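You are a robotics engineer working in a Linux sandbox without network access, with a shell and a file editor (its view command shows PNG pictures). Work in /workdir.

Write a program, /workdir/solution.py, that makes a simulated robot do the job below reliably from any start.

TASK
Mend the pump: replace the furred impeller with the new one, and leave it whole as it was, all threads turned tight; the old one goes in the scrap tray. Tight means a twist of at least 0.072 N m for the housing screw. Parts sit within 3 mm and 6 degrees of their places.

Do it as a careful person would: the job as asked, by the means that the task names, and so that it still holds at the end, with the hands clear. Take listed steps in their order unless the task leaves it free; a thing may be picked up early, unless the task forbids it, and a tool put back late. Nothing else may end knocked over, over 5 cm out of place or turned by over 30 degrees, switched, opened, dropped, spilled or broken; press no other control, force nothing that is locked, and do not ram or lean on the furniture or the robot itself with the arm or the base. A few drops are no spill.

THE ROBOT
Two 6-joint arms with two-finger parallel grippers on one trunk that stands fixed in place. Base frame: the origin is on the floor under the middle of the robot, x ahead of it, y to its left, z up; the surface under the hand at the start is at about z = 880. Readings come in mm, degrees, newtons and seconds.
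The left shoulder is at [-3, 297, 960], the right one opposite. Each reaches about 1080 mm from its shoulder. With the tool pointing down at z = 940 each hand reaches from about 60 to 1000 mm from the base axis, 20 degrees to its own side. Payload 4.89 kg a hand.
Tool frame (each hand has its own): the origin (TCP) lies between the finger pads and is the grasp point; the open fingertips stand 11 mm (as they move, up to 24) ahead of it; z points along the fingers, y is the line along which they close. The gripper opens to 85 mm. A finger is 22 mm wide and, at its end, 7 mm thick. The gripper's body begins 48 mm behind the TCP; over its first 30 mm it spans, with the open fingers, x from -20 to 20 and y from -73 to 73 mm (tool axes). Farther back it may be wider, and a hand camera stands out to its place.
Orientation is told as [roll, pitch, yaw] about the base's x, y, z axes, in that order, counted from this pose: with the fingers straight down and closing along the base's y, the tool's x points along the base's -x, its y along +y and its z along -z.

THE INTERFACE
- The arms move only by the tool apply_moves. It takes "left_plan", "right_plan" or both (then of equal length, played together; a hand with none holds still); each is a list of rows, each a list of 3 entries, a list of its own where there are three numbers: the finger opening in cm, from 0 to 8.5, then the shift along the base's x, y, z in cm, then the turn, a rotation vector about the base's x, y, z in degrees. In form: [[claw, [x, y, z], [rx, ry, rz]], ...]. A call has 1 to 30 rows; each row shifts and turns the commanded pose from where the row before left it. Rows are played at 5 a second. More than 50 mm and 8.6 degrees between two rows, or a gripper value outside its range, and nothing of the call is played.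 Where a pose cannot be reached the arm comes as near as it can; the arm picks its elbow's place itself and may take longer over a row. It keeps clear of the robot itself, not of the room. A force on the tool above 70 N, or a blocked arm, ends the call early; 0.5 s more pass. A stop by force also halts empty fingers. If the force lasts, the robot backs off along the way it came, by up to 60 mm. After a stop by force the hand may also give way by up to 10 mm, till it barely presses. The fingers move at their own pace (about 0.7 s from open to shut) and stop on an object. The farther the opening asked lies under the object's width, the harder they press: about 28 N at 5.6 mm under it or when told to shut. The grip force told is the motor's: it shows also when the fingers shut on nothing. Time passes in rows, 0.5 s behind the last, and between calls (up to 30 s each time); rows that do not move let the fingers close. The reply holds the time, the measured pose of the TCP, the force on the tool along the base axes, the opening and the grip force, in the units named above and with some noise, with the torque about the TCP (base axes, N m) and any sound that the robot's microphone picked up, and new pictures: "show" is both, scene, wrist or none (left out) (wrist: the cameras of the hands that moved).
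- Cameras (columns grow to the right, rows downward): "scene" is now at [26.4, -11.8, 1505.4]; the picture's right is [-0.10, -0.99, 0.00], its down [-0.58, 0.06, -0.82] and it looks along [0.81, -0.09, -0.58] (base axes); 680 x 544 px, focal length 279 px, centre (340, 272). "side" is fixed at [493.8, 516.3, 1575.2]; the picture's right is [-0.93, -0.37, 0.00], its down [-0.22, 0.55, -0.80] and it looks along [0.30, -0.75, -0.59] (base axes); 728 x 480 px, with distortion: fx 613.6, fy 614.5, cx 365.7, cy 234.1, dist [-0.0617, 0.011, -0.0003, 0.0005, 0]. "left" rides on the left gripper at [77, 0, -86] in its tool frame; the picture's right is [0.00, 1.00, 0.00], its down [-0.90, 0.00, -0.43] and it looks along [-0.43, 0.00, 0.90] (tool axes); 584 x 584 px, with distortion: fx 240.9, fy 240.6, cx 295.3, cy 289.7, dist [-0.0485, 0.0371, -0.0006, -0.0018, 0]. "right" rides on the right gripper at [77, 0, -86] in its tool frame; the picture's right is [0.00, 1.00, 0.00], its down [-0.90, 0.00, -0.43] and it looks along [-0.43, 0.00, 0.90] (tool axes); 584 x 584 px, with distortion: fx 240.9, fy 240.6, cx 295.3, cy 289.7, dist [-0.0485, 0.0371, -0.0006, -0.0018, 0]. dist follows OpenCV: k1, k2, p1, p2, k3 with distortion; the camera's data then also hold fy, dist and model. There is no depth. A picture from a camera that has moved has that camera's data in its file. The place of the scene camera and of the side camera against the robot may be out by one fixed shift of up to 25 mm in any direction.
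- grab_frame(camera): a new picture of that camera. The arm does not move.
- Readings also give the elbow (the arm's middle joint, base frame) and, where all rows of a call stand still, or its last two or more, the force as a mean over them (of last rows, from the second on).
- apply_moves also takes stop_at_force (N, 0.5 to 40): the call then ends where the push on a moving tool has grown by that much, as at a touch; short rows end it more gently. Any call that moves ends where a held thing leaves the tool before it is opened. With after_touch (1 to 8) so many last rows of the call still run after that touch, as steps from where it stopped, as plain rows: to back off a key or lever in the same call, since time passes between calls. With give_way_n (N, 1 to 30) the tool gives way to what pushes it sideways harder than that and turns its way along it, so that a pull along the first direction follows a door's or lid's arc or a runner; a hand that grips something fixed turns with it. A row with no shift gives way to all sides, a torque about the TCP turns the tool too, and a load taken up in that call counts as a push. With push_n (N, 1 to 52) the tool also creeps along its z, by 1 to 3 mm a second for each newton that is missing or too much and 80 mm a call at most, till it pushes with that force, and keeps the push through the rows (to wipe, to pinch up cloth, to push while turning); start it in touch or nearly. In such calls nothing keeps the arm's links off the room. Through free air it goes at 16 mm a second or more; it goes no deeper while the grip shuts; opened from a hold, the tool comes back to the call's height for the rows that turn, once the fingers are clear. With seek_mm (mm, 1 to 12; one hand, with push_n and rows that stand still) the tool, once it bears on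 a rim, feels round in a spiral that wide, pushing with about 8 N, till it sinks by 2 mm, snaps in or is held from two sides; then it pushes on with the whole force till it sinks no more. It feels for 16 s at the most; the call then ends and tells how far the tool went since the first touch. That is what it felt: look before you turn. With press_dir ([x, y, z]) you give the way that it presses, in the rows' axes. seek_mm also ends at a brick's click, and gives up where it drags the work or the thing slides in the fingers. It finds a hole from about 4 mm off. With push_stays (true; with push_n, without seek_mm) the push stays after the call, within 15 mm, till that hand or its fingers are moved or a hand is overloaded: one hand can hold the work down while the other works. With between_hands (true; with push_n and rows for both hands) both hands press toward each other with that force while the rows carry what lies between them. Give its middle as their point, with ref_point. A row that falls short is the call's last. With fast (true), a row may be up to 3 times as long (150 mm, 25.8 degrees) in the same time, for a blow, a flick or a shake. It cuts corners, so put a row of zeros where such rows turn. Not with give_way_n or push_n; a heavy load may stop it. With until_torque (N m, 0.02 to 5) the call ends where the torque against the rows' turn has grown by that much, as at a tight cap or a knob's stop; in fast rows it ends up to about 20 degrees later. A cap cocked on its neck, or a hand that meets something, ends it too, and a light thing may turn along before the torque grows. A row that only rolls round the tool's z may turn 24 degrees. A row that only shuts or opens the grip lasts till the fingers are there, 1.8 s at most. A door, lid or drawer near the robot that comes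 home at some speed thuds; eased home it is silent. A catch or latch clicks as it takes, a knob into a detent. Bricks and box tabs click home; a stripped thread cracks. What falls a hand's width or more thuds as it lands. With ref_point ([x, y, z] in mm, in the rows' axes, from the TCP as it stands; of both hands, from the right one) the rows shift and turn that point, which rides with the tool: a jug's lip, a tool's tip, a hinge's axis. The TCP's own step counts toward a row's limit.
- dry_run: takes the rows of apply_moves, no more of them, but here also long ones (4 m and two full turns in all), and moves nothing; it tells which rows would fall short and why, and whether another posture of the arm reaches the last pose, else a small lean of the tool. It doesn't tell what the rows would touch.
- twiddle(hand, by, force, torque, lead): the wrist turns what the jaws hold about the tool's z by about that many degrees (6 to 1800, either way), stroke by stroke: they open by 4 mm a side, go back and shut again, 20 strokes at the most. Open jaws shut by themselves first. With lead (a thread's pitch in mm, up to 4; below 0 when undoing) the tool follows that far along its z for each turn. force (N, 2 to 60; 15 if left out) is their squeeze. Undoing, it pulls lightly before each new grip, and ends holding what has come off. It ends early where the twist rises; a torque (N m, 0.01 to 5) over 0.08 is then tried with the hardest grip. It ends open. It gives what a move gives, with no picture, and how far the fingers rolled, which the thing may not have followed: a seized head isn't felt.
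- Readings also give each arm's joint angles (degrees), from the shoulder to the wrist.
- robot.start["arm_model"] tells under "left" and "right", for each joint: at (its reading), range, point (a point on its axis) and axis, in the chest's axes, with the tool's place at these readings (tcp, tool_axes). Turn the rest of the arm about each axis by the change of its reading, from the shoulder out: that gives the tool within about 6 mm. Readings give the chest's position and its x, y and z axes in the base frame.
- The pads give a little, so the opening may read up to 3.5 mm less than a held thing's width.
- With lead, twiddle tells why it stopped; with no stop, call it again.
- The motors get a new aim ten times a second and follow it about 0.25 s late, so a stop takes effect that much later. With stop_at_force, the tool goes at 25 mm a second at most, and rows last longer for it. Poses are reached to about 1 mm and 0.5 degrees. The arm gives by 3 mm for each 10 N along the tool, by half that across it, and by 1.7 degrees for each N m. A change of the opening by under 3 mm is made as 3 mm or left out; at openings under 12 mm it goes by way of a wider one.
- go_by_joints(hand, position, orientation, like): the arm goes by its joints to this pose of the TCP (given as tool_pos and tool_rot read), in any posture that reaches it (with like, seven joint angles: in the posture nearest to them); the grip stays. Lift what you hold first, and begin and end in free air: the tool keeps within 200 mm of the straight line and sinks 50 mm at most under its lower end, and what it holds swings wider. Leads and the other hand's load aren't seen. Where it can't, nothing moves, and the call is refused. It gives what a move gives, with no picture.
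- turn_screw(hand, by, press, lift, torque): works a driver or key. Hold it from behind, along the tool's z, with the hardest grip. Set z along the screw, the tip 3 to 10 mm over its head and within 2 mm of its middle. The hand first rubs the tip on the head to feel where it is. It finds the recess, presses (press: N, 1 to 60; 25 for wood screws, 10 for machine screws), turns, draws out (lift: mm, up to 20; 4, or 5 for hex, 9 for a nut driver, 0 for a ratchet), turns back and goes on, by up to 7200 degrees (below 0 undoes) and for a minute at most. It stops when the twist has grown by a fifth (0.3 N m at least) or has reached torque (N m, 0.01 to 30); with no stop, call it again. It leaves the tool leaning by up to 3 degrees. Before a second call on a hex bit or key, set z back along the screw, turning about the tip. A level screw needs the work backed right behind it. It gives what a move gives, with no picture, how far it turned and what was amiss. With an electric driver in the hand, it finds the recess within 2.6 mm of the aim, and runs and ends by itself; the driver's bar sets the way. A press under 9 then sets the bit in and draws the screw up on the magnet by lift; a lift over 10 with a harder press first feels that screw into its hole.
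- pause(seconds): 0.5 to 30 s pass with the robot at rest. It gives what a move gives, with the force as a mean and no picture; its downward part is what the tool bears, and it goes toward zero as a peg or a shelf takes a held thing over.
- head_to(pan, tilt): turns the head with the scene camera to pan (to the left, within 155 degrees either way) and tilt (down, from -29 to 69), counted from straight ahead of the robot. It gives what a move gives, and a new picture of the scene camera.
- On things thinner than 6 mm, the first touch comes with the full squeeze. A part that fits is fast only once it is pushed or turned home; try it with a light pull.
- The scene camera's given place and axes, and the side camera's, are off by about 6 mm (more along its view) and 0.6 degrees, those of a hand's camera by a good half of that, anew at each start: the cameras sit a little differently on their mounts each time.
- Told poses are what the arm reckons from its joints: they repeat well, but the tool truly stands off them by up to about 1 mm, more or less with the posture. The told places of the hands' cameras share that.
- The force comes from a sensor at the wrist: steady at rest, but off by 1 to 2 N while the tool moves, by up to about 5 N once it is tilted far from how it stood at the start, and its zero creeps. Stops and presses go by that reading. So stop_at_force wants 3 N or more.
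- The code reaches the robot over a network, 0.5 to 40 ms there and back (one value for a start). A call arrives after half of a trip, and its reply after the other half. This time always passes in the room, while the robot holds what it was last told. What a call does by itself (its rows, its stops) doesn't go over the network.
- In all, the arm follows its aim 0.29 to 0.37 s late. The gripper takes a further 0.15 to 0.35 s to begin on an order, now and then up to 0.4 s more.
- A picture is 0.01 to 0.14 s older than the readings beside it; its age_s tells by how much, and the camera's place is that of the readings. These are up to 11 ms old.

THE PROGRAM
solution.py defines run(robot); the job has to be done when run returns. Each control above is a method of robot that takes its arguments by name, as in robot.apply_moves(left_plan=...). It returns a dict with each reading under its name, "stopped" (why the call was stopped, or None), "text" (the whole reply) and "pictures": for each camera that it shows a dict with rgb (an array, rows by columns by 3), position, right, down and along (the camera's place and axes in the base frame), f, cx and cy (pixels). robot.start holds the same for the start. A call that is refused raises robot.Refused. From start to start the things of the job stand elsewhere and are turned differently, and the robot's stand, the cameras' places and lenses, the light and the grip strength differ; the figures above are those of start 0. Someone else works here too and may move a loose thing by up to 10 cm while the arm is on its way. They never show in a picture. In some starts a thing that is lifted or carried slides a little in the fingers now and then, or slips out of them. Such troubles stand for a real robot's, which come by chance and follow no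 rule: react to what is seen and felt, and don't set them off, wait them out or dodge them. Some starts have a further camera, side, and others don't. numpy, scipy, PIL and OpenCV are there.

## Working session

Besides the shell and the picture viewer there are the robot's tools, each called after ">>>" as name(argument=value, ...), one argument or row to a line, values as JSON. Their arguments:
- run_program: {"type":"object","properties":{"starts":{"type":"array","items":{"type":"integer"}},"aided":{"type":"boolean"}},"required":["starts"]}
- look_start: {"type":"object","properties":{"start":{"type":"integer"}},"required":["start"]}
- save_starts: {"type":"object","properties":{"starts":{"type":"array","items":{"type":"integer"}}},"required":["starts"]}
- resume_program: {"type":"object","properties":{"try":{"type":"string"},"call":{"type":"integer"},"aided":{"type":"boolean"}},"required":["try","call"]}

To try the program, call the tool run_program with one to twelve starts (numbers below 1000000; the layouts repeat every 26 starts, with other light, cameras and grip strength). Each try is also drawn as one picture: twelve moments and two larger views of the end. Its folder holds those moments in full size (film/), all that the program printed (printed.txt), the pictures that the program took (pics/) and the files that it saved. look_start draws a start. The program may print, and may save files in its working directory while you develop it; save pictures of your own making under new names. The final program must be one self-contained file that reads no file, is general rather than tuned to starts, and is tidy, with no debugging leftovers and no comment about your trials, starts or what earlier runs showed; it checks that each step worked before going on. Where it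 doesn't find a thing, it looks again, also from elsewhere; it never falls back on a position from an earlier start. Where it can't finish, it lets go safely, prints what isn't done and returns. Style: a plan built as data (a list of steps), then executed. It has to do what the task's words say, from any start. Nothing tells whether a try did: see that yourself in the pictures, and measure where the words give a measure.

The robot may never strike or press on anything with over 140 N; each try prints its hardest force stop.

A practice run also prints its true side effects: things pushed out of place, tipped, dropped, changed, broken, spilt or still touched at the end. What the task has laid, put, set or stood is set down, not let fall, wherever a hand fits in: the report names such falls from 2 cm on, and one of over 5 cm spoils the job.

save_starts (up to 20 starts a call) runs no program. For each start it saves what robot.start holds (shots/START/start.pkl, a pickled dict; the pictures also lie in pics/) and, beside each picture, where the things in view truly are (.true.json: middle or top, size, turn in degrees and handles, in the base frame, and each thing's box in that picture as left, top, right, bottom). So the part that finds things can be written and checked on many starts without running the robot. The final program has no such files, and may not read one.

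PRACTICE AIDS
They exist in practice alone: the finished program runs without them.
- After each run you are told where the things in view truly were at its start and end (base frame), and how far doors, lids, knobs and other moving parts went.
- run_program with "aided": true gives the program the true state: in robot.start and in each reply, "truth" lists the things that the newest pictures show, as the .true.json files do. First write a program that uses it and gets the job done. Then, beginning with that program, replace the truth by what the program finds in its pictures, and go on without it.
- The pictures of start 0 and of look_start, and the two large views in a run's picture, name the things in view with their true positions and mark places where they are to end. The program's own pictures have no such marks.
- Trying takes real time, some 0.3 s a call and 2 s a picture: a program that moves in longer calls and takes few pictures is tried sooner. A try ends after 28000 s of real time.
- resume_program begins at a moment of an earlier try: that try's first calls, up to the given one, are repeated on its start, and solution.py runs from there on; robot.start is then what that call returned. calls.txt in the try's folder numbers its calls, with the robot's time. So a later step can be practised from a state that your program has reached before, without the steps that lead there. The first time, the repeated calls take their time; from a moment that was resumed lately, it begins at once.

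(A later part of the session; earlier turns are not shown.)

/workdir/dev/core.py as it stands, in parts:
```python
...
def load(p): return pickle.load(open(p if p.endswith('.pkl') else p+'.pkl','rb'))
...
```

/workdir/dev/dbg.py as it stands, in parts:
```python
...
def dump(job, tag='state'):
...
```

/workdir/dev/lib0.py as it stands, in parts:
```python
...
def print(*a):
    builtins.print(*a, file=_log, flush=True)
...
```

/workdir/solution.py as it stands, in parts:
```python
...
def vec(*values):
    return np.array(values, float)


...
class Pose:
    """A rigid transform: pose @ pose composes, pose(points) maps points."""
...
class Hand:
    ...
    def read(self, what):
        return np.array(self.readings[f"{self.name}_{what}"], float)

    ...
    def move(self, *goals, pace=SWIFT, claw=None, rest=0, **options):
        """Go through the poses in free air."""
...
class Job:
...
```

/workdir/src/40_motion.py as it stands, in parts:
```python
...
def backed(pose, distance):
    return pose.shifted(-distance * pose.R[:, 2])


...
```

```bash
cd /workdir && cat src/50_bench.py src/60_screws.py
```

```text
# ---------------------------------------------------------------------------
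# The bench: where things are, and ways between them
# ---------------------------------------------------------------------------

SEEN = 0.5  # the share of a thing's edges that must be found
SEARCHES = ((110, 230, 45), (110, 230, -45), (110, 230, 0), (260, 400, 0), (260, 400, 50), (260, 400, -50))


class Bench:
    """The main hand does the work; the helper passes the screwdriver and holds it meanwhile."""

    def __init__(self, robot):
        self.robot = robot
        self.readings = dict(robot.start)
        self.left, self.right = (Hand(robot, name, self.readings) for name in ("left", "right"))
        self.main, self.helper = self.right, self.left
        self.board = self.pump = None
        self.housing = Part("housing", housing_shape, HOUSING, 360, 57)
        self.strainer = SmallPart("strainer", strainer_shape, STRAINER, 45, 27)
        self.old = SmallPart("furred impeller", old_impeller_shape, IMPELLER, 60, 27, hue=(0.0, 0.41))
        self.new = SmallPart("new impeller", impeller_shape, IMPELLER, 60, 27, hue=(0.41, 0.6))
        self.tray = Thing("scrap tray", tray_shape, TRAY, 180, hue=(0.0, 0.4))
        self.driver = Driver("screwdriver", driver_shape, DRIVER, 360)

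    def other(self, hand):
        return self.left if hand is self.right else self.right

    def standing(self):
        things = (self.housing, self.strainer, self.old, self.new, self.tray)
        return [thing for thing in things if thing.pose and thing is not self.main.load]

    def clear_height(self, hand):
        """The height of the TCP at which the hand and the part in it pass over everything."""
        tops = [thing.pose.p[2] + thing.height for thing in self.standing()]
        top = max(tops + [self.board.p[2] + PLATE_TOP + SHAFT_TOP])
        return top + 14 + FINGERTIPS + (hand.load.tips + 2 if isinstance(hand.load, Part) else 0)

    def way_over(self, hand, goal):
        """Poses that lead the hand up, across and down to a goal."""
        height = self.clear_height(hand)
        return [hand.arm.drawn_in(pose.shifted(Z * (height - pose.p[2])))
                for pose in (hand.aim, goal) if pose.p[2] < height - 1] + [goal]

    def park(self, hand):
        place = Pose((610, 370 * hand.side, 1170), DOWN)
        if norm(hand.aim.p - place.p) > 3:
            hand.move(*self.way_over(hand, place) if self.board else [place], pace=CARRY if hand.load else SWIFT)

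    def look_at(self, hand, target, distance, yaw):
        """A picture from above; yaw counts from the direction in which the arm reaches out."""
        pose = sighting(target, distance, leaning(hand.arm.bearing(target) + yaw, 0))
        pose.p[2] = max(pose.p[2], self.clear_height(hand))
        return hand.look(*self.way_over(hand, hand.arm.drawn_in(pose)), claw=None if hand.load else OPEN)

    def find_board(self):
        """Find the board roughly with the head's camera, and choose the main hand."""
        self.park(self.left)
        self.park(self.right)
        for pan, tilt in ((0, 40), (30, 40), (-30, 40), (0, 55), (0, 28)):
            view = View(self.robot.head_to(pan=pan, tilt=tilt)["pictures"]["scene"])
            ahead = view.pose.R[:, 2]
            middle = view.pose.p + ahead * (TABLE_TOP + BOARD_THICK - view.pose.p[2]) / ahead[2]
            guess = scan(view, board_shape, Pose(middle), yaws(4, 44), 400, 10.0)[0]
            board, share = fit_pose([view], board_shape, guess, vec(20, 20, 20, 1, 1, 5))
            log('board', board.p, board.yaw, share)  #D
            if share > 0.4:
                self.board = upright((*board.p[:2], middle[2]), board.yaw)
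                self.housing.pose = self.pump = self.board.shifted(Z * PLATE_TOP)
                self.main, self.helper = (self.right, self.left) if board.p[1] < 5 else (self.left, self.right)
                return
        raise Trouble("the pump's board is not in sight")

    def calibrate(self, hand):
        """Find how the hand's camera sits, from its own fingers, the board and the housing."""
        self.park(self.other(hand))
        hand.mount = np.zeros(6)
        views = [self.look_at(hand, self.board(Z * 60), 340, 0)]
        guess = scan(views[0], board_shape, self.board, yaws(1.5, 7), 80, 4.0)[0]
        views += [self.look_at(hand, guess(Z * 60), 260, yaw * hand.side) for yaw in (-60, 60)]
        terms = []
        for view in views:
            def board_seen(x, view=view):
                return view.told.nudged(x[:6]).inverse() @ guess.nudged(x[6:12])
            terms += [(view, board_shape, board_seen),
                      (view, housing_shape, lambda x, seen=board_seen: seen(x) @ Pose(Z * PLATE_TOP).nudged(x[12:])),
                      (view, fingers_shape, lambda x: CAMERA.nudged(x[:6]).inverse())]
        x, shares = fit(terms, [4, 4, 4, 0.4, 0.4, 0.4, 10, 10, 10, 0.1, 0.1, 5, 2, 2, 0, 0, 0, 2],
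                        (16, 12, 9, 7, 5, 4, 3, 2, 1.5, 1.5))
        log('calib', hand.name, guess.p - self.board.p, x, np.array(shares))  #D
        board = guess.nudged(x[6:12])
        self.board = upright(board.p, board.yaw)
        if np.reshape(shares, (3, 3)).mean(axis=0).min() < SEEN:
            raise Trouble(f"the {hand.name} camera does not see the pump on its board")
        hand.mount = x[:6]
        self.housing.pose = self.pump = self.board @ Pose(Z * PLATE_TOP).nudged(x[12:])

    def note_places(self):
        """Where the search for each thing begins."""
        self.strainer.pose = self.old.pose = self.pump
        self.new.pose = self.board @ Pose((-30, -140, 0))
        self.tray.pose = self.board @ upright((10, 180, 0), 90)
        self.driver.pose = self.board @ Pose((60, -73, 17), self.driver.lying)

    def locate(self, thing, hand):
        """Find a thing, first where it was and then farther afield; gives a picture with it near the middle."""
        for span, distance, yaw in SEARCHES:
            for _ in range(2):
                target = thing.pose(thing.middle) if span < 200 else self.board(vec(-50, thing.pose.p[1] - self.board.p[1], 0))
                view = self.look_at(hand, target, distance, yaw * -hand.side)
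                pose, share = thing.fit([view], thing.pose, thing.spread)
                if share < 0.65:
                    pose, share = thing.detect(view, thing.pose.p, span)
                if share < SEEN and thing is not self.driver:
                    pose, share = thing.detect(view, self.pump.p, 50)
                if share < SEEN:
                    break
                thing.pose = pose
                if distance < 300 and norm(pose(thing.middle) - target) < 30:
                    return view
                span, distance = SEARCHES[0][:2]
        raise Trouble(f"the {thing.name} is not to be found")

    def confirm(self, thing, views):
        """Fix a thing's pose from pictures taken from different sides."""
        pose, share = thing.fit(views, thing.pose, np.where(thing.spread > 0, 6.0, 0))
        if share < 0.8 * SEEN:
            raise Trouble(f"the {thing.name} is no longer where it was seen")
        floors = self.board.p[2] + vec(-BOARD_THICK, 0, PLATE_TOP)
        floor = floors[np.argmin(np.abs(floors - pose.p[2]))]
        if pose.tilt < 3 and abs(floor - pose.p[2]) < 2:
            pose, _ = thing.fit(views, upright((*pose.p[:2], floor), pose.yaw), LEVEL)
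        thing.pose = pose

    def free_place(self, part):
        """A bare spot for a part on the table before the board."""
        hand, front = self.main, BOARD_MIDDLE[0] - BOARD_HALF[0]
        half = np.array(FLANGE_HALF if part is self.housing else (part.radius + 8,) * 2) + 5
        wanted = vec(front - half[0] - 10, 0 if part is self.housing else 130, -BOARD_THICK)
        grid = np.stack(np.broadcast_arrays(np.arange(front - 200, front, 2.0)[:, None],
                                            np.arange(-270, 270, 2.0)[None, :], -BOARD_THICK), -1)
        target = self.board(wanted)
        for yaw in (0, 30, -30):
            view = self.look_at(hand, target, 380, self.board.yaw - hand.arm.bearing(target) + yaw)
            pixels = view.pixels(self.board(grid))
            picture = np.log(np.maximum(view.colours(pixels), 0) + 20)
            rough = cv2.morphologyEx(picture, cv2.MORPH_GRADIENT, np.ones((3, 3))).max(axis=2) > 0.16
            off = picture - np.median(picture[-40:].reshape(-1, 3), axis=0)
            bare = ~rough & (np.abs(off.mean(axis=2)) < 0.6) & (np.ptp(off, axis=2) < 0.2) & view.inside(pixels)
            room = cv2.erode(bare.astype(np.uint8), np.ones(np.ceil(half).astype(int)), borderValue=0) > 0
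            cv2.imwrite(f'free{_n[0]}.png', np.vstack([view.colours(pixels)[..., ::-1], np.dstack([bare * 255, room * 255, rough * 255])]))  #D
            spots = grid[room]
            if len(spots):
                spot = spots[np.argmin(np.linalg.norm(spots - wanted, axis=1))]
                log('place', part.name, spot)  #D
                return upright(self.board(spot), self.pump.yaw)
        raise Trouble(f"there is no free place for the {part.name}")


# ---------------------------------------------------------------------------
# The screwdriver and the screws
# ---------------------------------------------------------------------------

ON_COLLAR, ON_GRIP, FROM_BEHIND = 86.0, 42.0, 40.0  # where along the driver it is gripped
WIDTHS = {ON_COLLAR: 27.0, ON_GRIP: 31.5, FROM_BEHIND: 31.0}
HANDING_PLACE = vec(650, 0, 1110)
CREEP = vec(0, 0.5, 3, 0.5, 2, 0)  # how the driver may move in a grip from behind
OVER_SCREW = 21.0  # heights of the tip over the motor's face
FREE_SCREW, TIGHT_SCREW = 10.4, 5.6
STROKE, PRESS, LIFT = 280.0, 3.3, 6.3
TIGHT = 0.14  # N m


def driver_grip(driver, along, like, depth=6.0):
    """The tool's pose on the driver, near the axes like: from behind, or across it with the camera toward the tip."""
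    if along == FROM_BEHIND:
        return Pose(driver(Z * along), swing(like[:, 2], driver.R[:, 2]) @ like)
    return backed(Pose(driver(Z * along), swing(like[:, 0], driver.R[:, 2]) @ like), depth)


class Screwing(Bench):
    def __init__(self, robot):
        super().__init__(robot)
        self.along = None  # where the driver is gripped now
        self.driver_home = None

    @property
    def holder(self):
        return next((hand for hand in (self.left, self.right) if hand.load is self.driver), None)

    def grip_on_lying_driver(self, driver, along):
        return driver_grip(driver, along, turn(Z * (heading(driver.R[:, 2]) + 180)) @ DOWN, 12.5)

    def pick_driver(self):
        hand = self.right if self.driver.pose(self.driver.middle)[1] < 60 else self.left
        along = ON_GRIP if hand is self.main else ON_COLLAR
        self.park(self.other(hand))
        far = self.locate(self.driver, hand)
        over = hand.arm.drawn_in(backed(self.grip_on_lying_driver(self.driver.pose, along), 65))
        self.confirm(self.driver, [far, hand.look(*self.way_over(hand, over), claw=52)])
        self.driver_home = self.driver_home or self.driver.pose
        hand.settle(self.grip_on_lying_driver(self.driver.pose, along).shifted(Z * 30))
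        hand.feel(-Z * 30, 8)
        hand.grip(WIDTHS[along])
        hand.load, hand.held, self.along = self.driver, hand.pose.inverse() @ self.driver.pose, along
        hand.move(hand.aim.shifted(Z * 20), pace=SLOW)
        hand.move(hand.arm.drawn_in(hand.aim.shifted(vec(0, 30 * hand.side, 190))), pace=CARRY)

    def measure_driver(self):
        """Look at the held driver with both hands' cameras."""
        hand = self.holder
        views = [hand.look(), self.other(hand).look()]
        slide = Z if self.along == FROM_BEHIND else X
        best = (None, 0.0)
        for shift, pivot in sorted(((shift, pivot) for shift in range(-16, 17, 8) for pivot in range(-25, 26, 5)),
                                   key=lambda change: math.hypot(*change)):
            guess = hand.pose @ Pose(Z * 12).nudged(np.r_[shift * slide, pivot * Y]) @ Pose(-Z * 12) @ hand.held
            best = max(best, fit_pose(views, driver_shape, guess, vec(4, 4, 4, 3, 3, 0), (8, 6, 4, 3, 2, 1.5)),
                       key=lambda found: found[1])
            if best[1] > SEEN:
                break
        if best[1] < 0.7 * SEEN:
            raise Trouble("the screwdriver is not to be made out in the hand")
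        before = hand.held  #D
        hand.held = hand.pose.inverse() @ best[0]
        log('held', hand.name, hand.held.p, hand.held(TIP), 'moved', hand.held(TIP) - before(TIP), best[1])  #D
        if self.along == FROM_BEHIND:
            hand.learn_bias(views[0], CREEP)

    def show_driver(self, along):
        """Hold the driver out to the other hand and measure it; gives that hand's pose to grip it there."""
        giver, taker = self.holder, self.other(self.holder)
        if FROM_BEHIND in (along, self.along):
            across = giver if along == FROM_BEHIND else taker
            axes = {across: pointing(unit(vec(0, -across.side, -1)), -90 * across.side),
                    self.other(across): pointing(unit(vec(0, across.side, -1)), 0)}
        else:
            axes = {hand: turn(X * -60 * hand.side) @ DOWN for hand in (giver, taker)}
        giving = Pose(HANDING_PLACE - axes[giver] @ giver.held(Z * ON_COLLAR), axes[giver])
        if angle_between(giver.aim.R[:, 2], giving.R[:, 2]) > 10 or norm(giver.aim.p - giving.p) > 30:
            self.park(taker)
        giver.move(giving, pace=CARRY)
        waiting = backed(driver_grip(giving @ giver.held, along, axes[taker]), 95 if along == FROM_BEHIND else 75)
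        if along == FROM_BEHIND:
            waiting = waiting.turned(turn(waiting.R[:, 1] * -30), HANDING_PLACE)
        taker.move(backed(waiting, 75), waiting, claw=54, rest=1)
        self.measure_driver()
        return driver_grip(giver.pose @ giver.held, along, axes[taker])

    def hand_over(self, along):
        """The other hand takes the driver. A hand behind it rolls, so that it grips the handle's two flats
        and so that the driver comes back to the board the same way up."""
        giver, taker = self.holder, self.other(self.holder)
        goal = self.show_driver(along)
        driver = giver.pose @ giver.held
        closing = heading(driver.R.T @ goal.R[:, 1])
        if along == FROM_BEHIND:
            goal = goal.turned(turn(driver.R[:, 2] * wrap(90 - closing, 180)), driver.p)
        elif self.along == FROM_BEHIND:
            roll = wrap(closing - (0 if taker is self.right else LEFT_ROLL), 180)
            giver.move(giver.aim.turned(turn(driver.R[:, 2] * roll), driver.p), rest=2)
        log('closing', closing)  #D
        taker.settle(backed(goal, 60))
        if taker.feel(goal.p - taker.aim.p, 8, SLOW):
            raise Trouble("the hand met something on its way to the screwdriver")
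        taker.grip(WIDTHS[along])
        driver, retreat = giver.pose @ giver.held, 95 if self.along == FROM_BEHIND else 75
        giver.release(54)
        taker.load, taker.held, self.along = self.driver, taker.pose.inverse() @ driver, along
        giver.move(backed(giver.aim, retreat), pace=15)
        giver.move(backed(giver.aim, 70))

    def ready_driver(self):
        """Get the driver straight into the main hand, from behind, and measure where its tip is."""
        if not self.holder:
            self.pick_driver()
        for _ in range(3):
            if self.along == FROM_BEHIND:
                self.show_driver(ON_COLLAR)
                if self.driver_is_straight(3.5):
                    self.helper.move(backed(self.helper.aim, 70))
                    return self.park(self.helper)
            if self.holder is self.main:
                self.hand_over(ON_COLLAR)
            self.hand_over(FROM_BEHIND)
        raise Trouble("the screwdriver does not sit straight in the hand")

    def driver_is_straight(self, margin):
        return np.abs(self.main.held(TIP) - TIP + Z * FROM_BEHIND).max() < margin

    def stow_driver(self):
        """Free the main hand."""
        if self.holder is self.main:
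            self.hand_over(ON_COLLAR)
            self.main.move(backed(self.main.aim, 1))
        self.park(self.helper)

    def return_driver(self):
        if not self.holder:
            self.locate(self.driver, self.right)
            if self.driver_is_home():
                return
            self.pick_driver()
        if self.along == FROM_BEHIND:
            self.hand_over(ON_COLLAR)
        if self.holder is self.left:
            self.hand_over(ON_GRIP)
        hand = self.right
        self.park(self.left)
        home = self.driver_home
        if hand.held.R[2, 1] * (home.R.T @ Z)[1] > 0:
            home = home.nudged(vec(0, 0, 0, 0, 0, 180))
        down = home @ hand.held.inverse()
        hand.move(hand.arm.drawn_in(down.shifted(vec(0, -30, 210))), hand.arm.drawn_in(down.shifted(Z * 70)),
                  down.shifted(Z * 20), pace=CARRY)
        if not hand.feel(-Z * 32, 4, 2.5):
            raise Trouble("the screwdriver has not met the board")
        self.driver.pose = hand.pose @ hand.held
        hand.release(52)
        hand.move(backed(hand.aim, 45), pace=SLOW)
        self.locate(self.driver, hand)
        if not self.driver_is_home():
            raise Trouble("the screwdriver has not stayed in its place")

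    def driver_is_home(self):
        return all(norm(self.driver.pose(end) - self.driver_home(end)) < 25 for end in (0 * TIP, TIP))

    def driver_over(self, screw, height):
        """The main hand's pose that has the tip that high over a screw's seat, as upright as the arm reaches."""
        hand, tip = self.main, self.pump(screw + Z * height)
        for lean in np.arange(0, 12, 0.25):
            axes = pointing(leaning(hand.arm.bearing(tip), lean)[:, 2], 0)
            pose = Pose(tip - axes @ hand.held(TIP), axes)
            if hand.arm.reaches(pose):
                return pose
        raise Trouble("the screw is out of reach")

    def way_to_screw(self, screw):
        """Poses that lead the driver past the housing's bowl to a screw."""
        over, side = self.driver_over(screw, OVER_SCREW), self.pump.R @ unit(screw)
        return [self.main.arm.drawn_in(over.shifted(shift))
                for shift in (vec(-110, 0, 85) + 25 * side, vec(-45, 0, 30) + 20 * side, 8 * side)] + [over]

    def tip(self):
        return self.main.pose(self.main.held(TIP))

    def at_tip(self, steps, **options):
        return self.main.about(self.main.held(TIP), steps, **options)

    def watch(self, view):
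        """Follow the driver as it creeps in the grip, and the pump as it shifts in its frame."""
        held, share = self.main.load_as_seen(view, CREEP)
        if share > 0.8 * SEEN:
            self.main.held = held
        if share < 0.5 * SEEN or not self.driver_is_straight(7):
            raise Trouble("the screwdriver has moved in the grip")
        pump, share = fit_pose([view], housing_shape, self.pump, vec(1, 1, 0, 0, 0, 0.5))
        log('      pump', pump.p - self.pump.p, pump.yaw, share, 'tip', self.main.held(TIP))  #D
        if share > SEEN:
            self.housing.pose = self.pump = pump

    def wind_back(self, screw, way, lift):
        """Lift the tip, roll back to where a stroke begins and centre the tip; gives how high it stood before."""
        hand, before = self.main, self.main.pose
        rise = Z * (lift + before.p[2] - hand.aim.p[2])
        self.at_tip([(rise / 2, np.zeros(3))] * 2 + [STILL] + hand.rolls(hand.side * hand.wrist - way * STROKE / 2)
                    + [STILL] * 2, show="wrist")
        self.watch(hand.view())
        for _ in range(3):
            miss = (self.pump(screw) - self.tip()) * vec(1, 1, 0)
            if norm(miss) < 0.6:
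                break
            self.at_tip([(miss, np.zeros(3))] + [STILL] * 2)
        return before(hand.held(TIP))[2] - self.pump.p[2]

    def meet_screw(self, screw, way):
        """Bring the tip down on a screw; gives the height at which to press."""
        self.watch(self.main.look(*self.way_to_screw(screw), pace=20))
        self.wind_back(screw, way, 0.0)
        if not self.main.feel(-Z * OVER_SCREW, 3.5, pace=2.0):
            raise Trouble("the screwdriver's tip has not met the screw")
        log('contact', self.tip() - self.pump(screw))  #D
        return self.tip()[2] - self.pump.p[2] - 1.5

    def stroke(self, screw, height, rows, **options):
        """Press the tip into the screw and roll; tells whether a torque ended that."""
        down = Z * (self.pump.p[2] + height - PRESS - self.tip()[2])
        self.at_tip([(down / 2, np.zeros(3))] * 2 + [STILL])
        stopped = self.at_tip(rows, **options)
        log('  stroke', self.readings['t'], self.tip() - self.pump(screw), self.main.force, self.main.twist, self.main.opening)  #D
        if norm((self.tip() - self.pump(screw))[:2]) > 3 or not stopped and self.main.force[2] < 1.5:
            raise Trouble("the screwdriver's tip has left the screw")
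        return stopped

    def leave_screw(self, screw):
        hand = self.main
        self.at_tip([(Z * 6, np.zeros(3))] * 2 + [STILL] + hand.rolls(hand.yaw_of(hand.aim)) + [STILL])
        hand.aim = hand.pose
        hand.move(*self.way_to_screw(screw)[::-1], pace=20)

    def undo(self, screw):
        """Turn a screw out till it rises no more; it stays standing in the housing's flange."""
        self.ready_driver()
        try:
            heights = [self.meet_screw(screw, -1)]
            while len(heights) < 5 or heights[-1] - heights[-4] > 0.75:
                self.stroke(screw, heights[-1], self.main.rolls(-STROKE) + [STILL])
                heights.append(self.wind_back(screw, -1, LIFT))
            log('heights', np.array(heights))  #D
            if heights[-1] < min(FREE_SCREW - 0.8, max(heights[1] + 2.5, FREE_SCREW - 2)):
                raise Trouble("the screw does not come up")
        finally:
            self.leave_screw(screw)
            tr(self.robot.grab_frame(camera='scene'), 'housing screw')  #D

    def is_tight(self, screw, height, zero):
        """Turn on in small steps and feel whether the screw resists enough."""
        down = Z * (self.pump.p[2] + height - PRESS - self.tip()[2])
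        self.at_tip([(down, np.zeros(3)), STILL])
        for _ in range(10):
            self.at_tip(self.main.rolls(4) + [STILL] * 3)
            log('   twist', self.main.twist - zero, self.tip() - self.pump(screw), self.main.force, self.main.opening)  #D
            if self.main.twist - zero > TIGHT:
                return True
        return False

    def tighten(self, screw):
        self.ready_driver()
        try:
            height = self.meet_screw(screw, 1)
            for _ in range(16):
                zero = self.main.twist
                rows = self.main.rolls(STROKE, 23.5 if height > TIGHT_SCREW + 2 else 10) + [STILL]
                if self.stroke(screw, height, rows, until_torque=0.07):
                    height = self.tip()[2] - self.pump.p[2]
                    if self.is_tight(screw, height, zero):
                        if self.tip()[2] - self.pump.p[2] > TIGHT_SCREW + 2.2:
                            raise Trouble("the screw jams before it is home")
                        return
                height = self.wind_back(screw, 1, LIFT)
            raise Trouble("the screw does not come tight")
        finally:
            self.leave_screw(screw)
            tr(self.robot.grab_frame(camera='scene'), 'housing screw')  #D
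```

```bash
cd /workdir && cat src/70_job.py src/80_run.py; cat dev/mk.sh dev/dbg.py dev/core.py
```

```text
# ---------------------------------------------------------------------------
# The parts, and the job as a whole
# ---------------------------------------------------------------------------

SLIDE = vec(2, 0.5, 2, 0.3, 3, 0.5)  # how a part may move between the fingers
ATTEMPTS = 5


class StillScrewed(Trouble):
    """The housing does not come off."""


class Job(Screwing):
    def obstacles(self, but):
        """Points on the motor and on the things that stand about."""
        motor = [rectangle(*FLANGE_HALF, z, gap=6.0)[:, :3] for z in (0, -15, -30, -45)] + [np.array(PINS)]
        points = [self.pump(np.vstack(motor))]
        points += [thing.hull() for thing in self.standing()
                   if thing is not but and norm((thing.pose.p - self.pump.p)[:2]) > 10]
        return np.vstack(points)

    def can_work(self, tool, part, obstacles):
        """Whether the open hand fits in at that pose, and the arm reaches it and can lift the part free."""
        points = tool.inverse()(obstacles)[:, None] + np.vstack([5 * np.eye(3), -5 * np.eye(3)])
        if in_gripper(points, part.width + 20).any() or in_gripper(points, part.width).any():
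            return False
        if (np.linalg.norm(points - CAMERA.p, axis=-1) < 30).any():
            return False
        return self.main.arm.reaches(tool, tool.shifted(Z * (part.depth + 8)))

    def setting(self, part, held, goal):
        """The goal, turned by the part's fold so that the hand can set it there as it holds it; or None."""
        obstacles, bearing = self.obstacles(part), self.main.arm.bearing(goal.p)
        goals = [goal.nudged(vec(0, 0, 0, 0, 0, angle)) for angle in np.arange(0, 360, part.fold)]
        offsets = [abs(self.main.yaw_of(each @ held.inverse()) - bearing) for each in goals]
        for offset, each in sorted(zip(offsets, goals), key=lambda pair: pair[0]):
            if offset < 130 and self.can_work(each @ held.inverse(), part, obstacles):
                return each
        return None

    def choose_grip(self, part, goal):
        """The part's pose in the tool's frame for a grip that works both where it stands and at the goal."""
        obstacles, bearing = self.obstacles(part), self.main.arm.bearing(part.pose.p)
        options = [(lean, yaw) for lean in range(0, 31, 5) for yaw in range(-120, 121, 20)]
        for lean, yaw in sorted(options, key=lambda option: option[0] + abs(option[1]) / 8):
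            axes = swing(Z, part.pose.R[:, 2]) @ leaning(bearing + yaw, lean)
            tool = backed(Pose(part.pose(Z * (part.tips + 11 * math.sin(math.radians(lean)))), axes), FINGERTIPS)
            held = tool.inverse() @ part.pose
            if self.can_work(tool, part, obstacles) and self.setting(part, held, goal):
                log('grip for', part.name, lean, yaw)  #D
                return held
        raise Trouble(f"the hand cannot get at the {part.name}")

    def take(self, part, goal):
        """Grip a part and lift it free."""
        hand = self.main
        if hand.load is part:
            return
        far = self.locate(part, hand)
        held = self.choose_grip(part, goal)
        over = hand.arm.drawn_in((part.pose @ held.inverse()).shifted(part.pose.R[:, 2] * 40))
        self.confirm(part, [far, hand.look(*self.way_over(hand, over), claw=part.width + 20)])
        tr(self.readings, part.name)  #D
        down = -part.pose.R[:, 2] * (part.height - part.tips + 6)
        hand.settle((part.pose @ held.inverse()).shifted(-down), pace=15)
        goal_height = hand.aim.p[2] + down[2]
        if hand.feel(down, 6) and hand.pose.p[2] > goal_height + 4:
            raise Trouble(f"the fingers met something on their way to the {part.name}")
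        hand.grip(part.width)
        hand.load, hand.held = part, hand.pose.inverse() @ part.pose
        hand.held.p[1] -= hand.held(Z * (part.tips + 5))[1]
        hand.learn_bias(hand.look(), SLIDE)
        start = hand.aim
        for force in (4.5, 6.0):
            if not hand.feel(start.p + Z * (part.depth + 8) - hand.aim.p, force, 3.0):
                return
        hand.move(start, pace=SLOW)
        hand.release(part.width + 20)
        raise (StillScrewed if part is self.housing else Trouble)(f"the {part.name} does not come free")

    def hover(self, goal):
        """Carry the held part over its goal, and see how it now sits in the fingers; gives the picture."""
        hand, part = self.main, self.main.load
        goal = self.setting(part, hand.held, goal)
        if not goal:
            raise Trouble(f"the {part.name} cannot be set down as it is held")
        view = hand.look(*self.way_over(hand, (goal @ hand.held.inverse()).shifted(Z * (part.depth + 8))), pace=20)
        held, share = hand.load_as_seen(view, SLIDE)
        if share < 0.7 * SEEN:
            raise Trouble(f"the {part.name} has moved in the fingers")
        log('      slid', held.p - hand.held.p, rotvec(held.R @ hand.held.R.T))  #D
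        tr(self.readings, part.name); log('      reckoned', (hand.pose @ hand.held).p)  #D
        if norm(held.p - hand.held.p) > 1.5 or norm(rotvec(held.R @ hand.held.R.T)) > 2:
            hand.held = held
        return view

    def put(self, goal, seat=False):
        """Lower the hovering part till it stands, and let go. On a seat it is felt in if need be."""
        hand, part = self.main, self.main.load
        goal = goal.nudged(vec(0, 0, 0, 0, 0, part.fold * round(((hand.pose @ hand.held).yaw - goal.yaw) / part.fold)))

        def left_to_go():
            return (hand.pose @ hand.held).p[2] - goal.p[2]

        hand.settle((goal @ hand.held.inverse()).shifted(Z * (part.depth + 5)), pace=SLOW)
        met = hand.feel(-Z * (part.depth + 12), 4, 2.5)
        st(hand, 'put'); log('      left', (hand.pose @ hand.held).p - goal.p)  #D
        for _ in range(2):
            if seat and left_to_go() > 2:
                hand.play([STILL] * 2, push_n=9, seek_mm=4, press_dir=[0, 0, -1])
                hand.aim = hand.pose
                st(hand, 'seek'); extra(self.readings); log('      left', (hand.pose @ hand.held).p - goal.p)  #D
        if not met or left_to_go() > (3 if seat else 8):
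            raise Trouble(f"the {part.name} does not go down to its place")
        part.pose = hand.pose @ hand.held
        hand.release(part.width + 20)
        hand.move(hand.aim.shifted(Z * (part.height - part.tips + 10)), pace=SLOW)

    def set_aside(self, part):
        self.stow_driver()
        place = self.free_place(part)
        self.take(part, place)
        self.hover(place)
        self.put(place)
        self.locate(part, self.main)
        if part.pose.p[2] > self.board.p[2] + 10:
            raise Trouble(f"the {part.name} does not stand on the table")

    def tray_floor(self):
        return self.tray.pose.shifted(Z * TRAY_FLOOR)

    def scrap_old(self):
        self.stow_driver()
        self.locate(self.tray, self.main)
        self.take(self.old, self.tray_floor())
        pose, share = self.tray.fit([self.hover(self.tray_floor())], self.tray.pose, LEVEL)
        if share < 0.7 * SEEN or norm(pose.p - self.tray.pose.p) > 8:
            raise Trouble("the scrap tray is no longer where it was seen")
        self.put(self.tray_floor())
        self.check_scrap()

    def check_scrap(self):
        view = self.locate(self.old, self.main)
        self.tray.pose, share = self.tray.fit([view], self.tray.pose, LEVEL)
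        if share < 0.7 * SEEN:
            self.locate(self.tray, self.main)
        x, y, z = np.abs(self.tray.pose.inverse()(self.old.pose.p))
        if x > TRAY_HALF[0] - 20 or y > TRAY_HALF[1] - 20 or z > 12:
            raise Trouble("the furred impeller does not lie in the scrap tray")

    def inspect(self, plate):
        """Two pictures of the pump. Where the motor's face shows, its pose is taken from them."""
        hand = self.main
        views = [self.look_at(hand, self.pump(Z * 20), 160, yaw) for yaw in (-55, 55)]
        if plate:
            pump, share = fit_pose(views, plate, self.pump, vec(3, 3, 0, 0, 0, 2))
            log('plate', pump.p, pump.yaw, share); tr(self.readings, 'motor')  #D
            if share < 0.7 * SEEN:
                raise Trouble("the motor's face is not to be made out")
            self.pump = pump
        return views

    def mount(self, part):
        """Set a part on the motor and check that it sits."""
        self.stow_driver()
        if part is self.new and self.main.load is not part and norm(part.pose.p - self.pump.p) > 40:
            self.inspect(bare_plate_shape)
        self.take(part, self.pump)
        self.hover(self.pump)
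        self.put(self.pump, seat=True)
        views = self.inspect(None if part is self.housing else plate_shape)
        pose, share = part.fit(views, part.pose, vec(3, 3, 3, 3, 3, 3))
        off = self.pump.inverse() @ pose
        log('SEAT', part.name, off.p, off.yaw, off.tilt, share); tr(self.readings, part.name)  #D
        if share < 0.8 * SEEN or norm(off.p[:2]) > 2.5 or off.p[2] > 1.8 or off.tilt > 3 or abs(wrap(off.yaw, part.fold)) > 5:
            raise Trouble(f"the {part.name} does not sit right")
        part.pose = pose
        if part is self.housing:
            self.pump = upright((*pose.p[:2], self.pump.p[2]), pose.yaw)

    def clear_hands(self):
        self.park(self.left)
        self.park(self.right)

    def recover(self):
        """Bring both hands into free air, with what they safely hold."""
        for hand in (self.left, self.right):
            hand.aim = hand.pose
            if not hand.load and hand.claw < OPEN:
                hand.release(min(OPEN, max(54.0, hand.opening + 20)))
                if hand.aim.p[2] > self.clear_height(hand):
                    hand.move(backed(hand.aim, 90), pace=15)
                else:
                    hand.move(hand.arm.drawn_in(hand.aim.shifted(Z * 40)), pace=SLOW)
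            elif isinstance(hand.load, Part):
                rise = min(hand.load.depth + 8, self.clear_height(hand) - hand.aim.p[2])
                hand.move(hand.arm.drawn_in(hand.aim.shifted(Z * max(rise, 0))), pace=5)

    def set_down(self):
        """Stand the held part on the table, to be gripped anew or to be left there."""
        if isinstance(self.main.load, Part):
            hand, part = self.main, self.main.load
            place = self.free_place(part)
            place = self.setting(part, hand.held, place) or place
            hand.move(*self.way_over(hand, (place @ hand.held.inverse()).shifted(Z * (part.depth + 8))), pace=20)
            self.put(place)

    def plan(self):
        return [
            ("find the pump", self.find_board),
            ("calibrate the helper's camera", lambda: self.calibrate(self.helper)),
            ("calibrate the main hand's camera", lambda: self.calibrate(self.main)),
            ("note the places", self.note_places),
            ("undo the left screw", lambda: self.undo(SCREWS[0])),
            ("undo the right screw", lambda: self.undo(SCREWS[1])),
            ("take off the housing", lambda: self.set_aside(self.housing)),
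            ("take off the strainer", lambda: self.set_aside(self.strainer)),
            ("put the furred impeller in the scrap tray", self.scrap_old),
            ("fit the new impeller", lambda: self.mount(self.new)),
            ("fit the strainer", lambda: self.mount(self.strainer)),
            ("fit the housing", lambda: self.mount(self.housing)),
            ("tighten the left screw", lambda: self.tighten(SCREWS[0])),
            ("tighten the right screw", lambda: self.tighten(SCREWS[1])),
            ("put the screwdriver back", self.return_driver),
            ("clear the hands", self.clear_hands),
        ]


def attempt(robot, action):
    """Run an action; gives what went wrong, or None."""
    try:
        action()
    except (Trouble, robot.Refused) as trouble:
        return trouble
    return None


def execute(robot, job, index=0):
    plan = job.plan()
    names = [name for name, _ in plan]
    failures = dict.fromkeys(names, 0)
    while index < len(plan):
        name, action = plan[index]
        log('STEP', name, 't', job.readings['t']); dump(job, f'step{index}')  #D
        trouble = attempt(robot, action)
        if not trouble:
            index += 1
            continue
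        print(f"Trying to {name}: {trouble}.")
        log('TROUBLE', trouble, 't', job.readings['t']); tr(robot.grab_frame(camera='scene'), '')  #D
        failures[name] += 1
        attempt(robot, job.recover)
        if failures[name] >= ATTEMPTS:
            for step in (job.set_down, job.return_driver, job.clear_hands):
                attempt(robot, step)
            print("Not done: " + "; ".join(names[index:]) + ".")
            return
        if failures[name] >= 2:
            attempt(robot, job.set_down)
        if isinstance(trouble, StillScrewed):
            index = names.index("undo the left screw")
    print("Done: the pump has its new impeller and both screws are tight.")


def run(robot):
    execute(robot, Job(robot))
#!/bin/bash
# builds an experiment: library + debug helpers + stdin
cd /workdir; cat src/[1-7]*.py dev/dbg.py - > solution.py; date
import builtins, pickle
np.set_printoptions(suppress=True, linewidth=200)
_log = open('log.txt', 'w')
def log(*a):
    builtins.print(*[np.round(x, 2) if isinstance(x, (np.ndarray, float)) else x for x in a], file=_log, flush=True)
def st(h, tag=''):
    l = h.readings; n = h.name
    log(tag, 't', l['t'], n, l[n + '_tool_pos'], l[n + '_tool_rot'], 'F', l[n + '_wrist_force'], 'T', l[n + '_wrist_torque'], 'op', l[n + '_opening'], l[n + '_grip_force'], 'J', l[n + '_joint angles'][3], l[n + '_joint angles'][6], l.get('stopped') or '')
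_n = [0]
def save(h, tag=None):
    _n[0] += 1
    d = dict(h.readings['pictures'][h.name]); d['reading'] = {k: v for k, v in h.readings.items() if k not in ('pictures', 'arm_model', 'text')}
    d['hand'] = h.name; d['mount'] = h.mount.copy()
    log('  pic', _n[0], h.name)
    pickle.dump(d, open(f'{tag or "v%03d" % _n[0]}.pkl', 'wb'))
def tr(o, *names):
    for t in o.get('truth') or []:
        if any(n in t['name'] for n in names): log('    T', t['name'], t.get('centre'), t['yaw'], t.get('tilt'), t.get('foot_top_z'))
def truth(o, name): return [x for x in o['truth'] if x['name'] == name]
def extra(o):
    keys = ('left_', 'right_', 'chest', 'head', 't:')
    log('    X', ' | '.join(l for l in o['text'].split('\n') if not l.startswith(keys)))
def dump(job, tag='state'):
    d = {k: v for k, v in job.__dict__.items() if k not in ('robot', 'readings', 'left', 'right')}
    def enc(v):
        if isinstance(v, Hand): return ('hand', v.name)
        if isinstance(v, Pose): return ('pose', v.p.tolist(), v.R.tolist())
        if isinstance(v, np.ndarray): return ('arr', v.tolist())
        if isinstance(v, dict): return ('dict', {k: enc(x) for k, x in v.items()})
        if isinstance(v, list): return ('list', [enc(x) for x in v])
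        if isinstance(v, np.floating): return ('raw', float(v))
        return ('raw', v)
    d = {k: enc(v) for k, v in d.items()}
    d['_hands'] = {h.name: (h.mount.tolist(), h.claw, enc(h.aim)) for h in (job.left, job.right)}
    d['_start'] = {k: job.readings[k] for k in ('arm_model', 'chest position', 'chest axes')}
    d['_t'] = job.readings['t']
    open(tag + '.txt', 'w').write(repr(d)); log('DUMP', tag, 't', job.readings['t'])
def restore(robot, d):
    class R: pass
    r = R(); r.start = dict(d['_start']); r.start.update({k: v for k, v in robot.pause(seconds=0.5).items() if k not in d['_start']})
    job = Job(r); job.robot = job.left.robot = job.right.robot = robot
    def dec(v):
        if v[0] == 'hand': return getattr(job, v[1])
        if v[0] == 'pose': return Pose(v[1], np.array(v[2]))
        if v[0] == 'arr': return np.array(v[1])
        if v[0] == 'dict': return {k: dec(x) for k, x in v[1].items()}
        if v[0] == 'list': return [dec(x) for x in v[1]]
        return v[1]
    for k, v in d.items():
        if k[0] != '_': setattr(job, k, dec(v))
    for n, (m, c, a) in d['_hands'].items():
        h = getattr(job, n); h.mount = np.array(m); h.claw = c; h.aim = dec(a)
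    return job
import glob, pickle, os
from PIL import Image, ImageDraw
for _f in sorted(glob.glob('/workdir/src/*.py')): exec(compile(open(_f).read(), _f, 'exec'))
from cam import zoom, mont
def load(p): return pickle.load(open(p if p.endswith('.pkl') else p+'.pkl','rb'))
def overlay(view, items, k=3, box=None, reach=1.5):
    """items: (shape, pose)"""
    allp=[]; data=[]
    for shape,pose in items:
        seen=view.pose.inverse()@pose; s=view.past_grippers(shape,pose)(seen.inverse().p)
        px,n=in_picture(view,seen,s); g,_,f=find_edges(view,seen,s,reach); data.append((px,g,f)); allp.append(px[view.inside(px)])
    if box is None:
        a=np.vstack(allp); lo=np.maximum(a.min(0)-12,0).astype(int); hi=np.minimum(a.max(0)+12,view.rgb.shape[1::-1]).astype(int); box=(*lo,*hi)
    if k>20: k=max(1,int(k/max(box[2]-box[0],box[3]-box[1])))
    im=np.array(zoom(view.rgb,box,k,0))
    for px,g,f in data:
        for a,b,c in zip(px,g,f):
            q=np.int32((a-box[:2]+.5)*k*16)
            cv2.circle(im,tuple(q),20,(0,255,0) if c and norm(a-b)<.8 else (255,0,255),-1,cv2.LINE_AA,4)
    return im
def hv(path,h,mount=np.zeros(6)):
    p=load(path); return View(p,np.array(p['reading'][h+'_tool_pos']),mount)
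def sv(s,h,mount=np.zeros(6)):
    d=load(f'/workdir/shots/{s}/start'); return View(d['pictures'][h],np.array(d[h+'_tool_pos']) if h in('left','right') else None,mount)
def rv(run,i):
    p=load(f'/workdir/runs/{run}/v{i:03d}'); h=p['hand']; v=View(p,np.array(p['reading'][h+'_tool_pos']),p['mount']); v.reading=p['reading']; v.hand=h; v.grippers=[(tool_of(v,n),v.reading[n+'_opening']) for n in ('left','right')]
    return v
def tool_of(v,h):
    r=v.reading; return Pose(r[h+'_tool_pos'],Rotation.from_euler('xyz',r[h+'_tool_rot'],degrees=True).as_matrix()@DOWN)
np.set_printoptions(suppress=True,linewidth=200)
def log(*a): print(*[np.round(x, 2) if isinstance(x, (np.ndarray, float)) else x for x in a])
```

```bash
cd /workdir && python3 - <<'E'
import re
p='src/60_screws.py'; s=open(p).read()
s=s.replace("HANDING_PLACE = vec(650, 0, 1110)\n","HANDING_PLACE = vec(650, 0, 1110)\nLEFT_ROLL = -60.0  # of the left hand's grip against the right one's, when the driver passes between them\n")
s=s.replace("            self.main.move(backed(self.main.aim, 1))\n","")
open(p,'w').write(s)
E
cat > dev/mk.sh <<'E'
#!/bin/bash
# builds an experiment: library + debug helpers + stdin
cd /workdir; cat src/[1-8]*.py dev/dbg.py - > solution.py; python3 -c "import ast;ast.parse(open('solution.py').read())"; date
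E
python3 - <<'E'
p='/workdir/dev/dbg.py'; s=open(p).read()
i=s.index('def dump(')
s=s[:i]+'''def dump(job, tag='state'):
    things = {id(v): k for k, v in job.__dict__.items() if isinstance(v, Thing)}
    def enc(v):
        if isinstance(v, Hand): return ('attr', v.name)
        if isinstance(v, Thing): return ('attr', things[id(v)])
        if isinstance(v, Pose): return ('pose', v.p.tolist(), v.R.tolist())
        if isinstance(v, np.ndarray): return ('arr', v.tolist())
        if isinstance(v, dict): return ('dict', {k: enc(x) for k, x in v.items()})
        if isinstance(v, list): return ('list', [enc(x) for x in v])
        if isinstance(v, np.floating): return ('raw', float(v))
        return ('raw', v)
    d = {k: enc(v) for k, v in job.__dict__.items() if k not in ('robot', 'readings', 'left', 'right') and not isinstance(v, Thing)}
    d['_things'] = {k: enc(getattr(job, k).pose) for k in things.values()}
    d['_hands'] = {h.name: {k: enc(v) for k, v in h.__dict__.items() if k not in ('robot', 'readings', 'arm', 'name')} for h in (job.left, job.right)}
    d['_start'] = {k: job.readings[k] for k in ('arm_model', 'chest position', 'chest axes')}
    d['_t'] = job.readings['t']
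    open(tag + '.txt', 'w').write(repr(d))
def restore(robot, d):
    class R: pass
    r = R(); r.start = dict(d['_start']); r.start.update({k: v for k, v in robot.pause(seconds=0.5).items() if k not in d['_start']})
    job = Job(r); job.robot = job.left.robot = job.right.robot = robot
    def dec(v):
        if v[0] == 'attr': return getattr(job, v[1])
        if v[0] == 'pose': return Pose(v[1], np.array(v[2]))
        if v[0] == 'arr': return np.array(v[1])
        if v[0] == 'dict': return {k: dec(x) for k, x in v[1].items()}
        if v[0] == 'list': return [dec(x) for x in v[1]]
        return v[1]
    for k, v in d.items():
        if k[0] != '_': setattr(job, k, dec(v))
    for k, v in d['_things'].items(): getattr(job, k).pose = dec(v)
    for n, attrs in d['_hands'].items():
        for k, v in attrs.items(): setattr(getattr(job, n), k, dec(v))
    return job
'''
open(p,'w').write(s)
E
python3 -c "
import json,glob
for f in glob.glob('shots/0/pics/*scene*.true.json'):
    print(f); d=json.load(open(f))
    for t in (d if isinstance(d,list) else d.get('things',d)): print(t)
"; python3 -c "
import pickle; d=pickle.load(open('/workdir/shots/0/start.pkl','rb')); print({k:(v if k not in('pictures','text') else '') for k,v in d.items()}); print({k:{a:b for a,b in v.items() if a!='rgb'} for k,v in d['pictures'].items()})"
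```

```text
shots/0/pics/000_scene.true.json
{'name': 'new impeller', 'centre': [710.0, -297.0, 901.0], 'size': [50.0, 50.0, 27.0], 'yaw': 110.0, 'tilt': 19, 'foot_top_z': [878.0, 924.0], 'box': [397, 290, 413, 304]}
{'name': 'pump housing', 'centre': [786.0, -120.0, 998.0], 'size': [112.0, 118.0, 84.0], 'yaw': -90.0, 'tilt': 0, 'foot_top_z': [956.0, 1040.0], 'box': [330, 245, 368, 280]}
{'name': 'housing screw', 'centre': [795.0, -72.0, 957.0], 'size': [9.0, 9.0, 16.0], 'yaw': -90.0, 'tilt': 0, 'foot_top_z': [949.0, 965.0]}
{'name': 'housing screw', 'centre': [795.0, -168.0, 957.0], 'size': [9.0, 9.0, 16.0], 'yaw': -90.0, 'tilt': 0, 'foot_top_z': [949.0, 965.0]}
{'name': 'drainpump scrap', 'top': [825.0, 3.0, 894.0], 'size': [114.0, 89.0], 'yaw': -179.0}
{'name': 'cross screwdriver', 'centre': [855.0, -295.0, 905.0], 'size': [204.0, 34.0, 31.0], 'yaw': -90.0, 'tilt': 0, 'foot_top_z': [890.0, 921.0], 'handles': [[855.0, -239.0, 905.0]], 'box': [366, 265, 420, 274]}
{'name': 'washed stamp', 'centre': [950.0, -460.0, 915.0], 'size': [56.0, 32.0, 70.0], 'yaw': -90.0, 'tilt': 0, 'foot_top_z': [880.0, 950.0], 'box': [419, 241, 435, 260]}
{'stopped': None, 'text': '', 't': 0.0, 'left_tool_pos': [372.4, 107.3, 1261.7], 'left_tool_rot': [0.0, 0.0, 0.0], 'left_wrist_force': [-0.3, 0.2, -0.1], 'left_wrist_torque': [-0.03, -0.03, 0.0], 'left_opening': 85.1, 'left_grip_force': 0.2, 'left_joint angles': [27.4, -7.0, 0.0, 78.8, 71.9, 90.0, 27.3], 'left_elbow': [11.1, 437.1, 1381.9], 'right_tool_pos': [612.5, -465.1, 1159.1], 'right_tool_rot': [0.0, 0.0, 0.0], 'right_wrist_force': [-0.2, -0.2, 0.0], 'right_wrist_torque': [0.02, -0.02, -0.01], 'right_opening': 85.1, 'right_grip_force': 0.1, 'right_joint angles': [-18.7, 6.2, 0.0, 81.1, 87.3, 90.0, -18.7], 'right_elbow': [106.0, -428.0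, 1382.0], 'chest position': [-0.1, 0.0, 960.0], 'chest axes': [[1.0, 0.0, 0.0], [0.0, 1.0, 0.0], [0.0, 0.0, 1.0]], 'head pan, tilt': [-6.0, 35.4], 'pictures': '', 'arm_model': {'left': {'at': [27.35, -6.95, 0.01, 78.83, 71.88, 89.97, 27.3], 'range': [[-170.0, 170.0], [-95.0, 112.0], [0.0, 0.0], [2.0, 164.0], [-66.0, 273.0], [-170.0, 170.0], [-175.0, 175.0]], 'point': [[60.0, 420.0, 0.0], [-3.4, 297.4, 0.0], [-3.4, 297.4, 0.0], [11.1, 437.4, 421.9], [342.0, 266.2, 543.8], [283.7, 153.4, 543.8], [372.5, 107.4, 443.8]], 'axis': [[0.0, 0.0, -1.0], [0.4594, 0.8882, 0.0], [0.0, 0.0, 0.0], [0.4594, 0.8882, 0.0], [-0.4594, -0.8882, 0.0], [0.8882, -0.4594, 0.0], [0.0003, 0.0005, 1.0]], 'slides': [False, False, False, False, False, False, False], 'tcp': [372.4, 107.4, 301.7], 'tool_axes': [[-1.0, 0.0008, 0.0003], [0.0008, 1.0, -0.0005], [-0.0003, -0.0005, -1.0]]}, 'right': {'at': [-18.66, 6.22, 0.0, 81.05, 87.31, 89.98, -18.67], 'range': [[-170.0, 170.0], [-95.0, 112.0], [0.0, 0.0], [2.0, 164.0], [-66.0, 273.0], [-170.0, 170.0], [-175.0, 175.0]], 'point': [[60.0, -420.0, 0.0], [104.2, -289.3, 0.0], [104.2, -289.3, 0.0], [105.9, -428.1, 422.5], [476.8, -553.4, 441.2], [517.5, -433.1, 441.2], [612.3, -465.1, 341.2]], 'axis': [[0.0, 0.0, 1.0], [0.32, 0.9474, 0.0], [0.0, 0.0, 0.0], [0.32, 0.9474, 0.0], [-0.32, -0.9474, 0.0], [-0.9474, 0.32, -0.0008], [0.0008, 0.0001, -1.0]], 'slides': [False, False, False, False, False, False, False], 'tcp': [612.4, -465.0, 199.2], 'tool_axes': [[-1.0, -0.0002, -0.0008], [-0.0002, 1.0, 0.0001], [0.0008, 0.0001, -1.0]]}}}
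{'scene': {'position': array([  26.4,  -11.8, 1505.4]), 'right': array([-0.1046, -0.9945,  0.    ]), 'down': array([-0.5759,  0.0606, -0.8153]), 'along': array([ 0.8108, -0.0853, -0.579 ]), 'f': 278.9, 'cx': 340.0, 'cy': 272.0, 'age_s': 0.101}, 'right': {'position': array([ 535.4, -465.3, 1244.8]), 'right': array([-9.e-04,  1.e+00, -4.e-04]), 'down': array([0.9021, 0.001 , 0.4316]), 'along': array([ 0.4316,  0.    , -0.9021]), 'f': 240.9, 'cx': 295.3, 'cy': 289.7, 'fy': 240.6, 'dist': array([-0.0485,  0.0371, -0.0006, -0.0018,  0.    ]), 'model': 'radial', 'age_s': 0.092}, 'left': {'position': array([ 294.7,  108.1, 1347.4]), 'right': array([ 2.e-04,  1.e+00, -9.e-04]), 'down': array([9.026e-01, 3.000e-04, 4.305e-01]), 'along': array([ 4.305e-01, -9.000e-04, -9.026e-01]), 'f': 240.9, 'cx': 295.3, 'cy': 289.7, 'fy': 240.6, 'dist': array([-0.0485,  0.0371, -0.0006, -0.0018,  0.    ]), 'model': 'radial', 'age_s': 0.09}, 'side': {'position': array([ 493.8,  516.3, 1575.2]), 'right': array([-0.9298, -0.368 ,  0.    ]), 'down': array([-0.2189,  0.5531, -0.8039]), 'along': array([ 0.2958, -0.7475, -0.5948]), 'f': 613.6, 'cx': 365.7, 'cy': 234.1, 'fy': 614.5, 'dist': array([-0.0617,  0.011 , -0.0003,  0.0005,  0.    ]), 'model': 'radial', 'age_s': 0.095}}
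```

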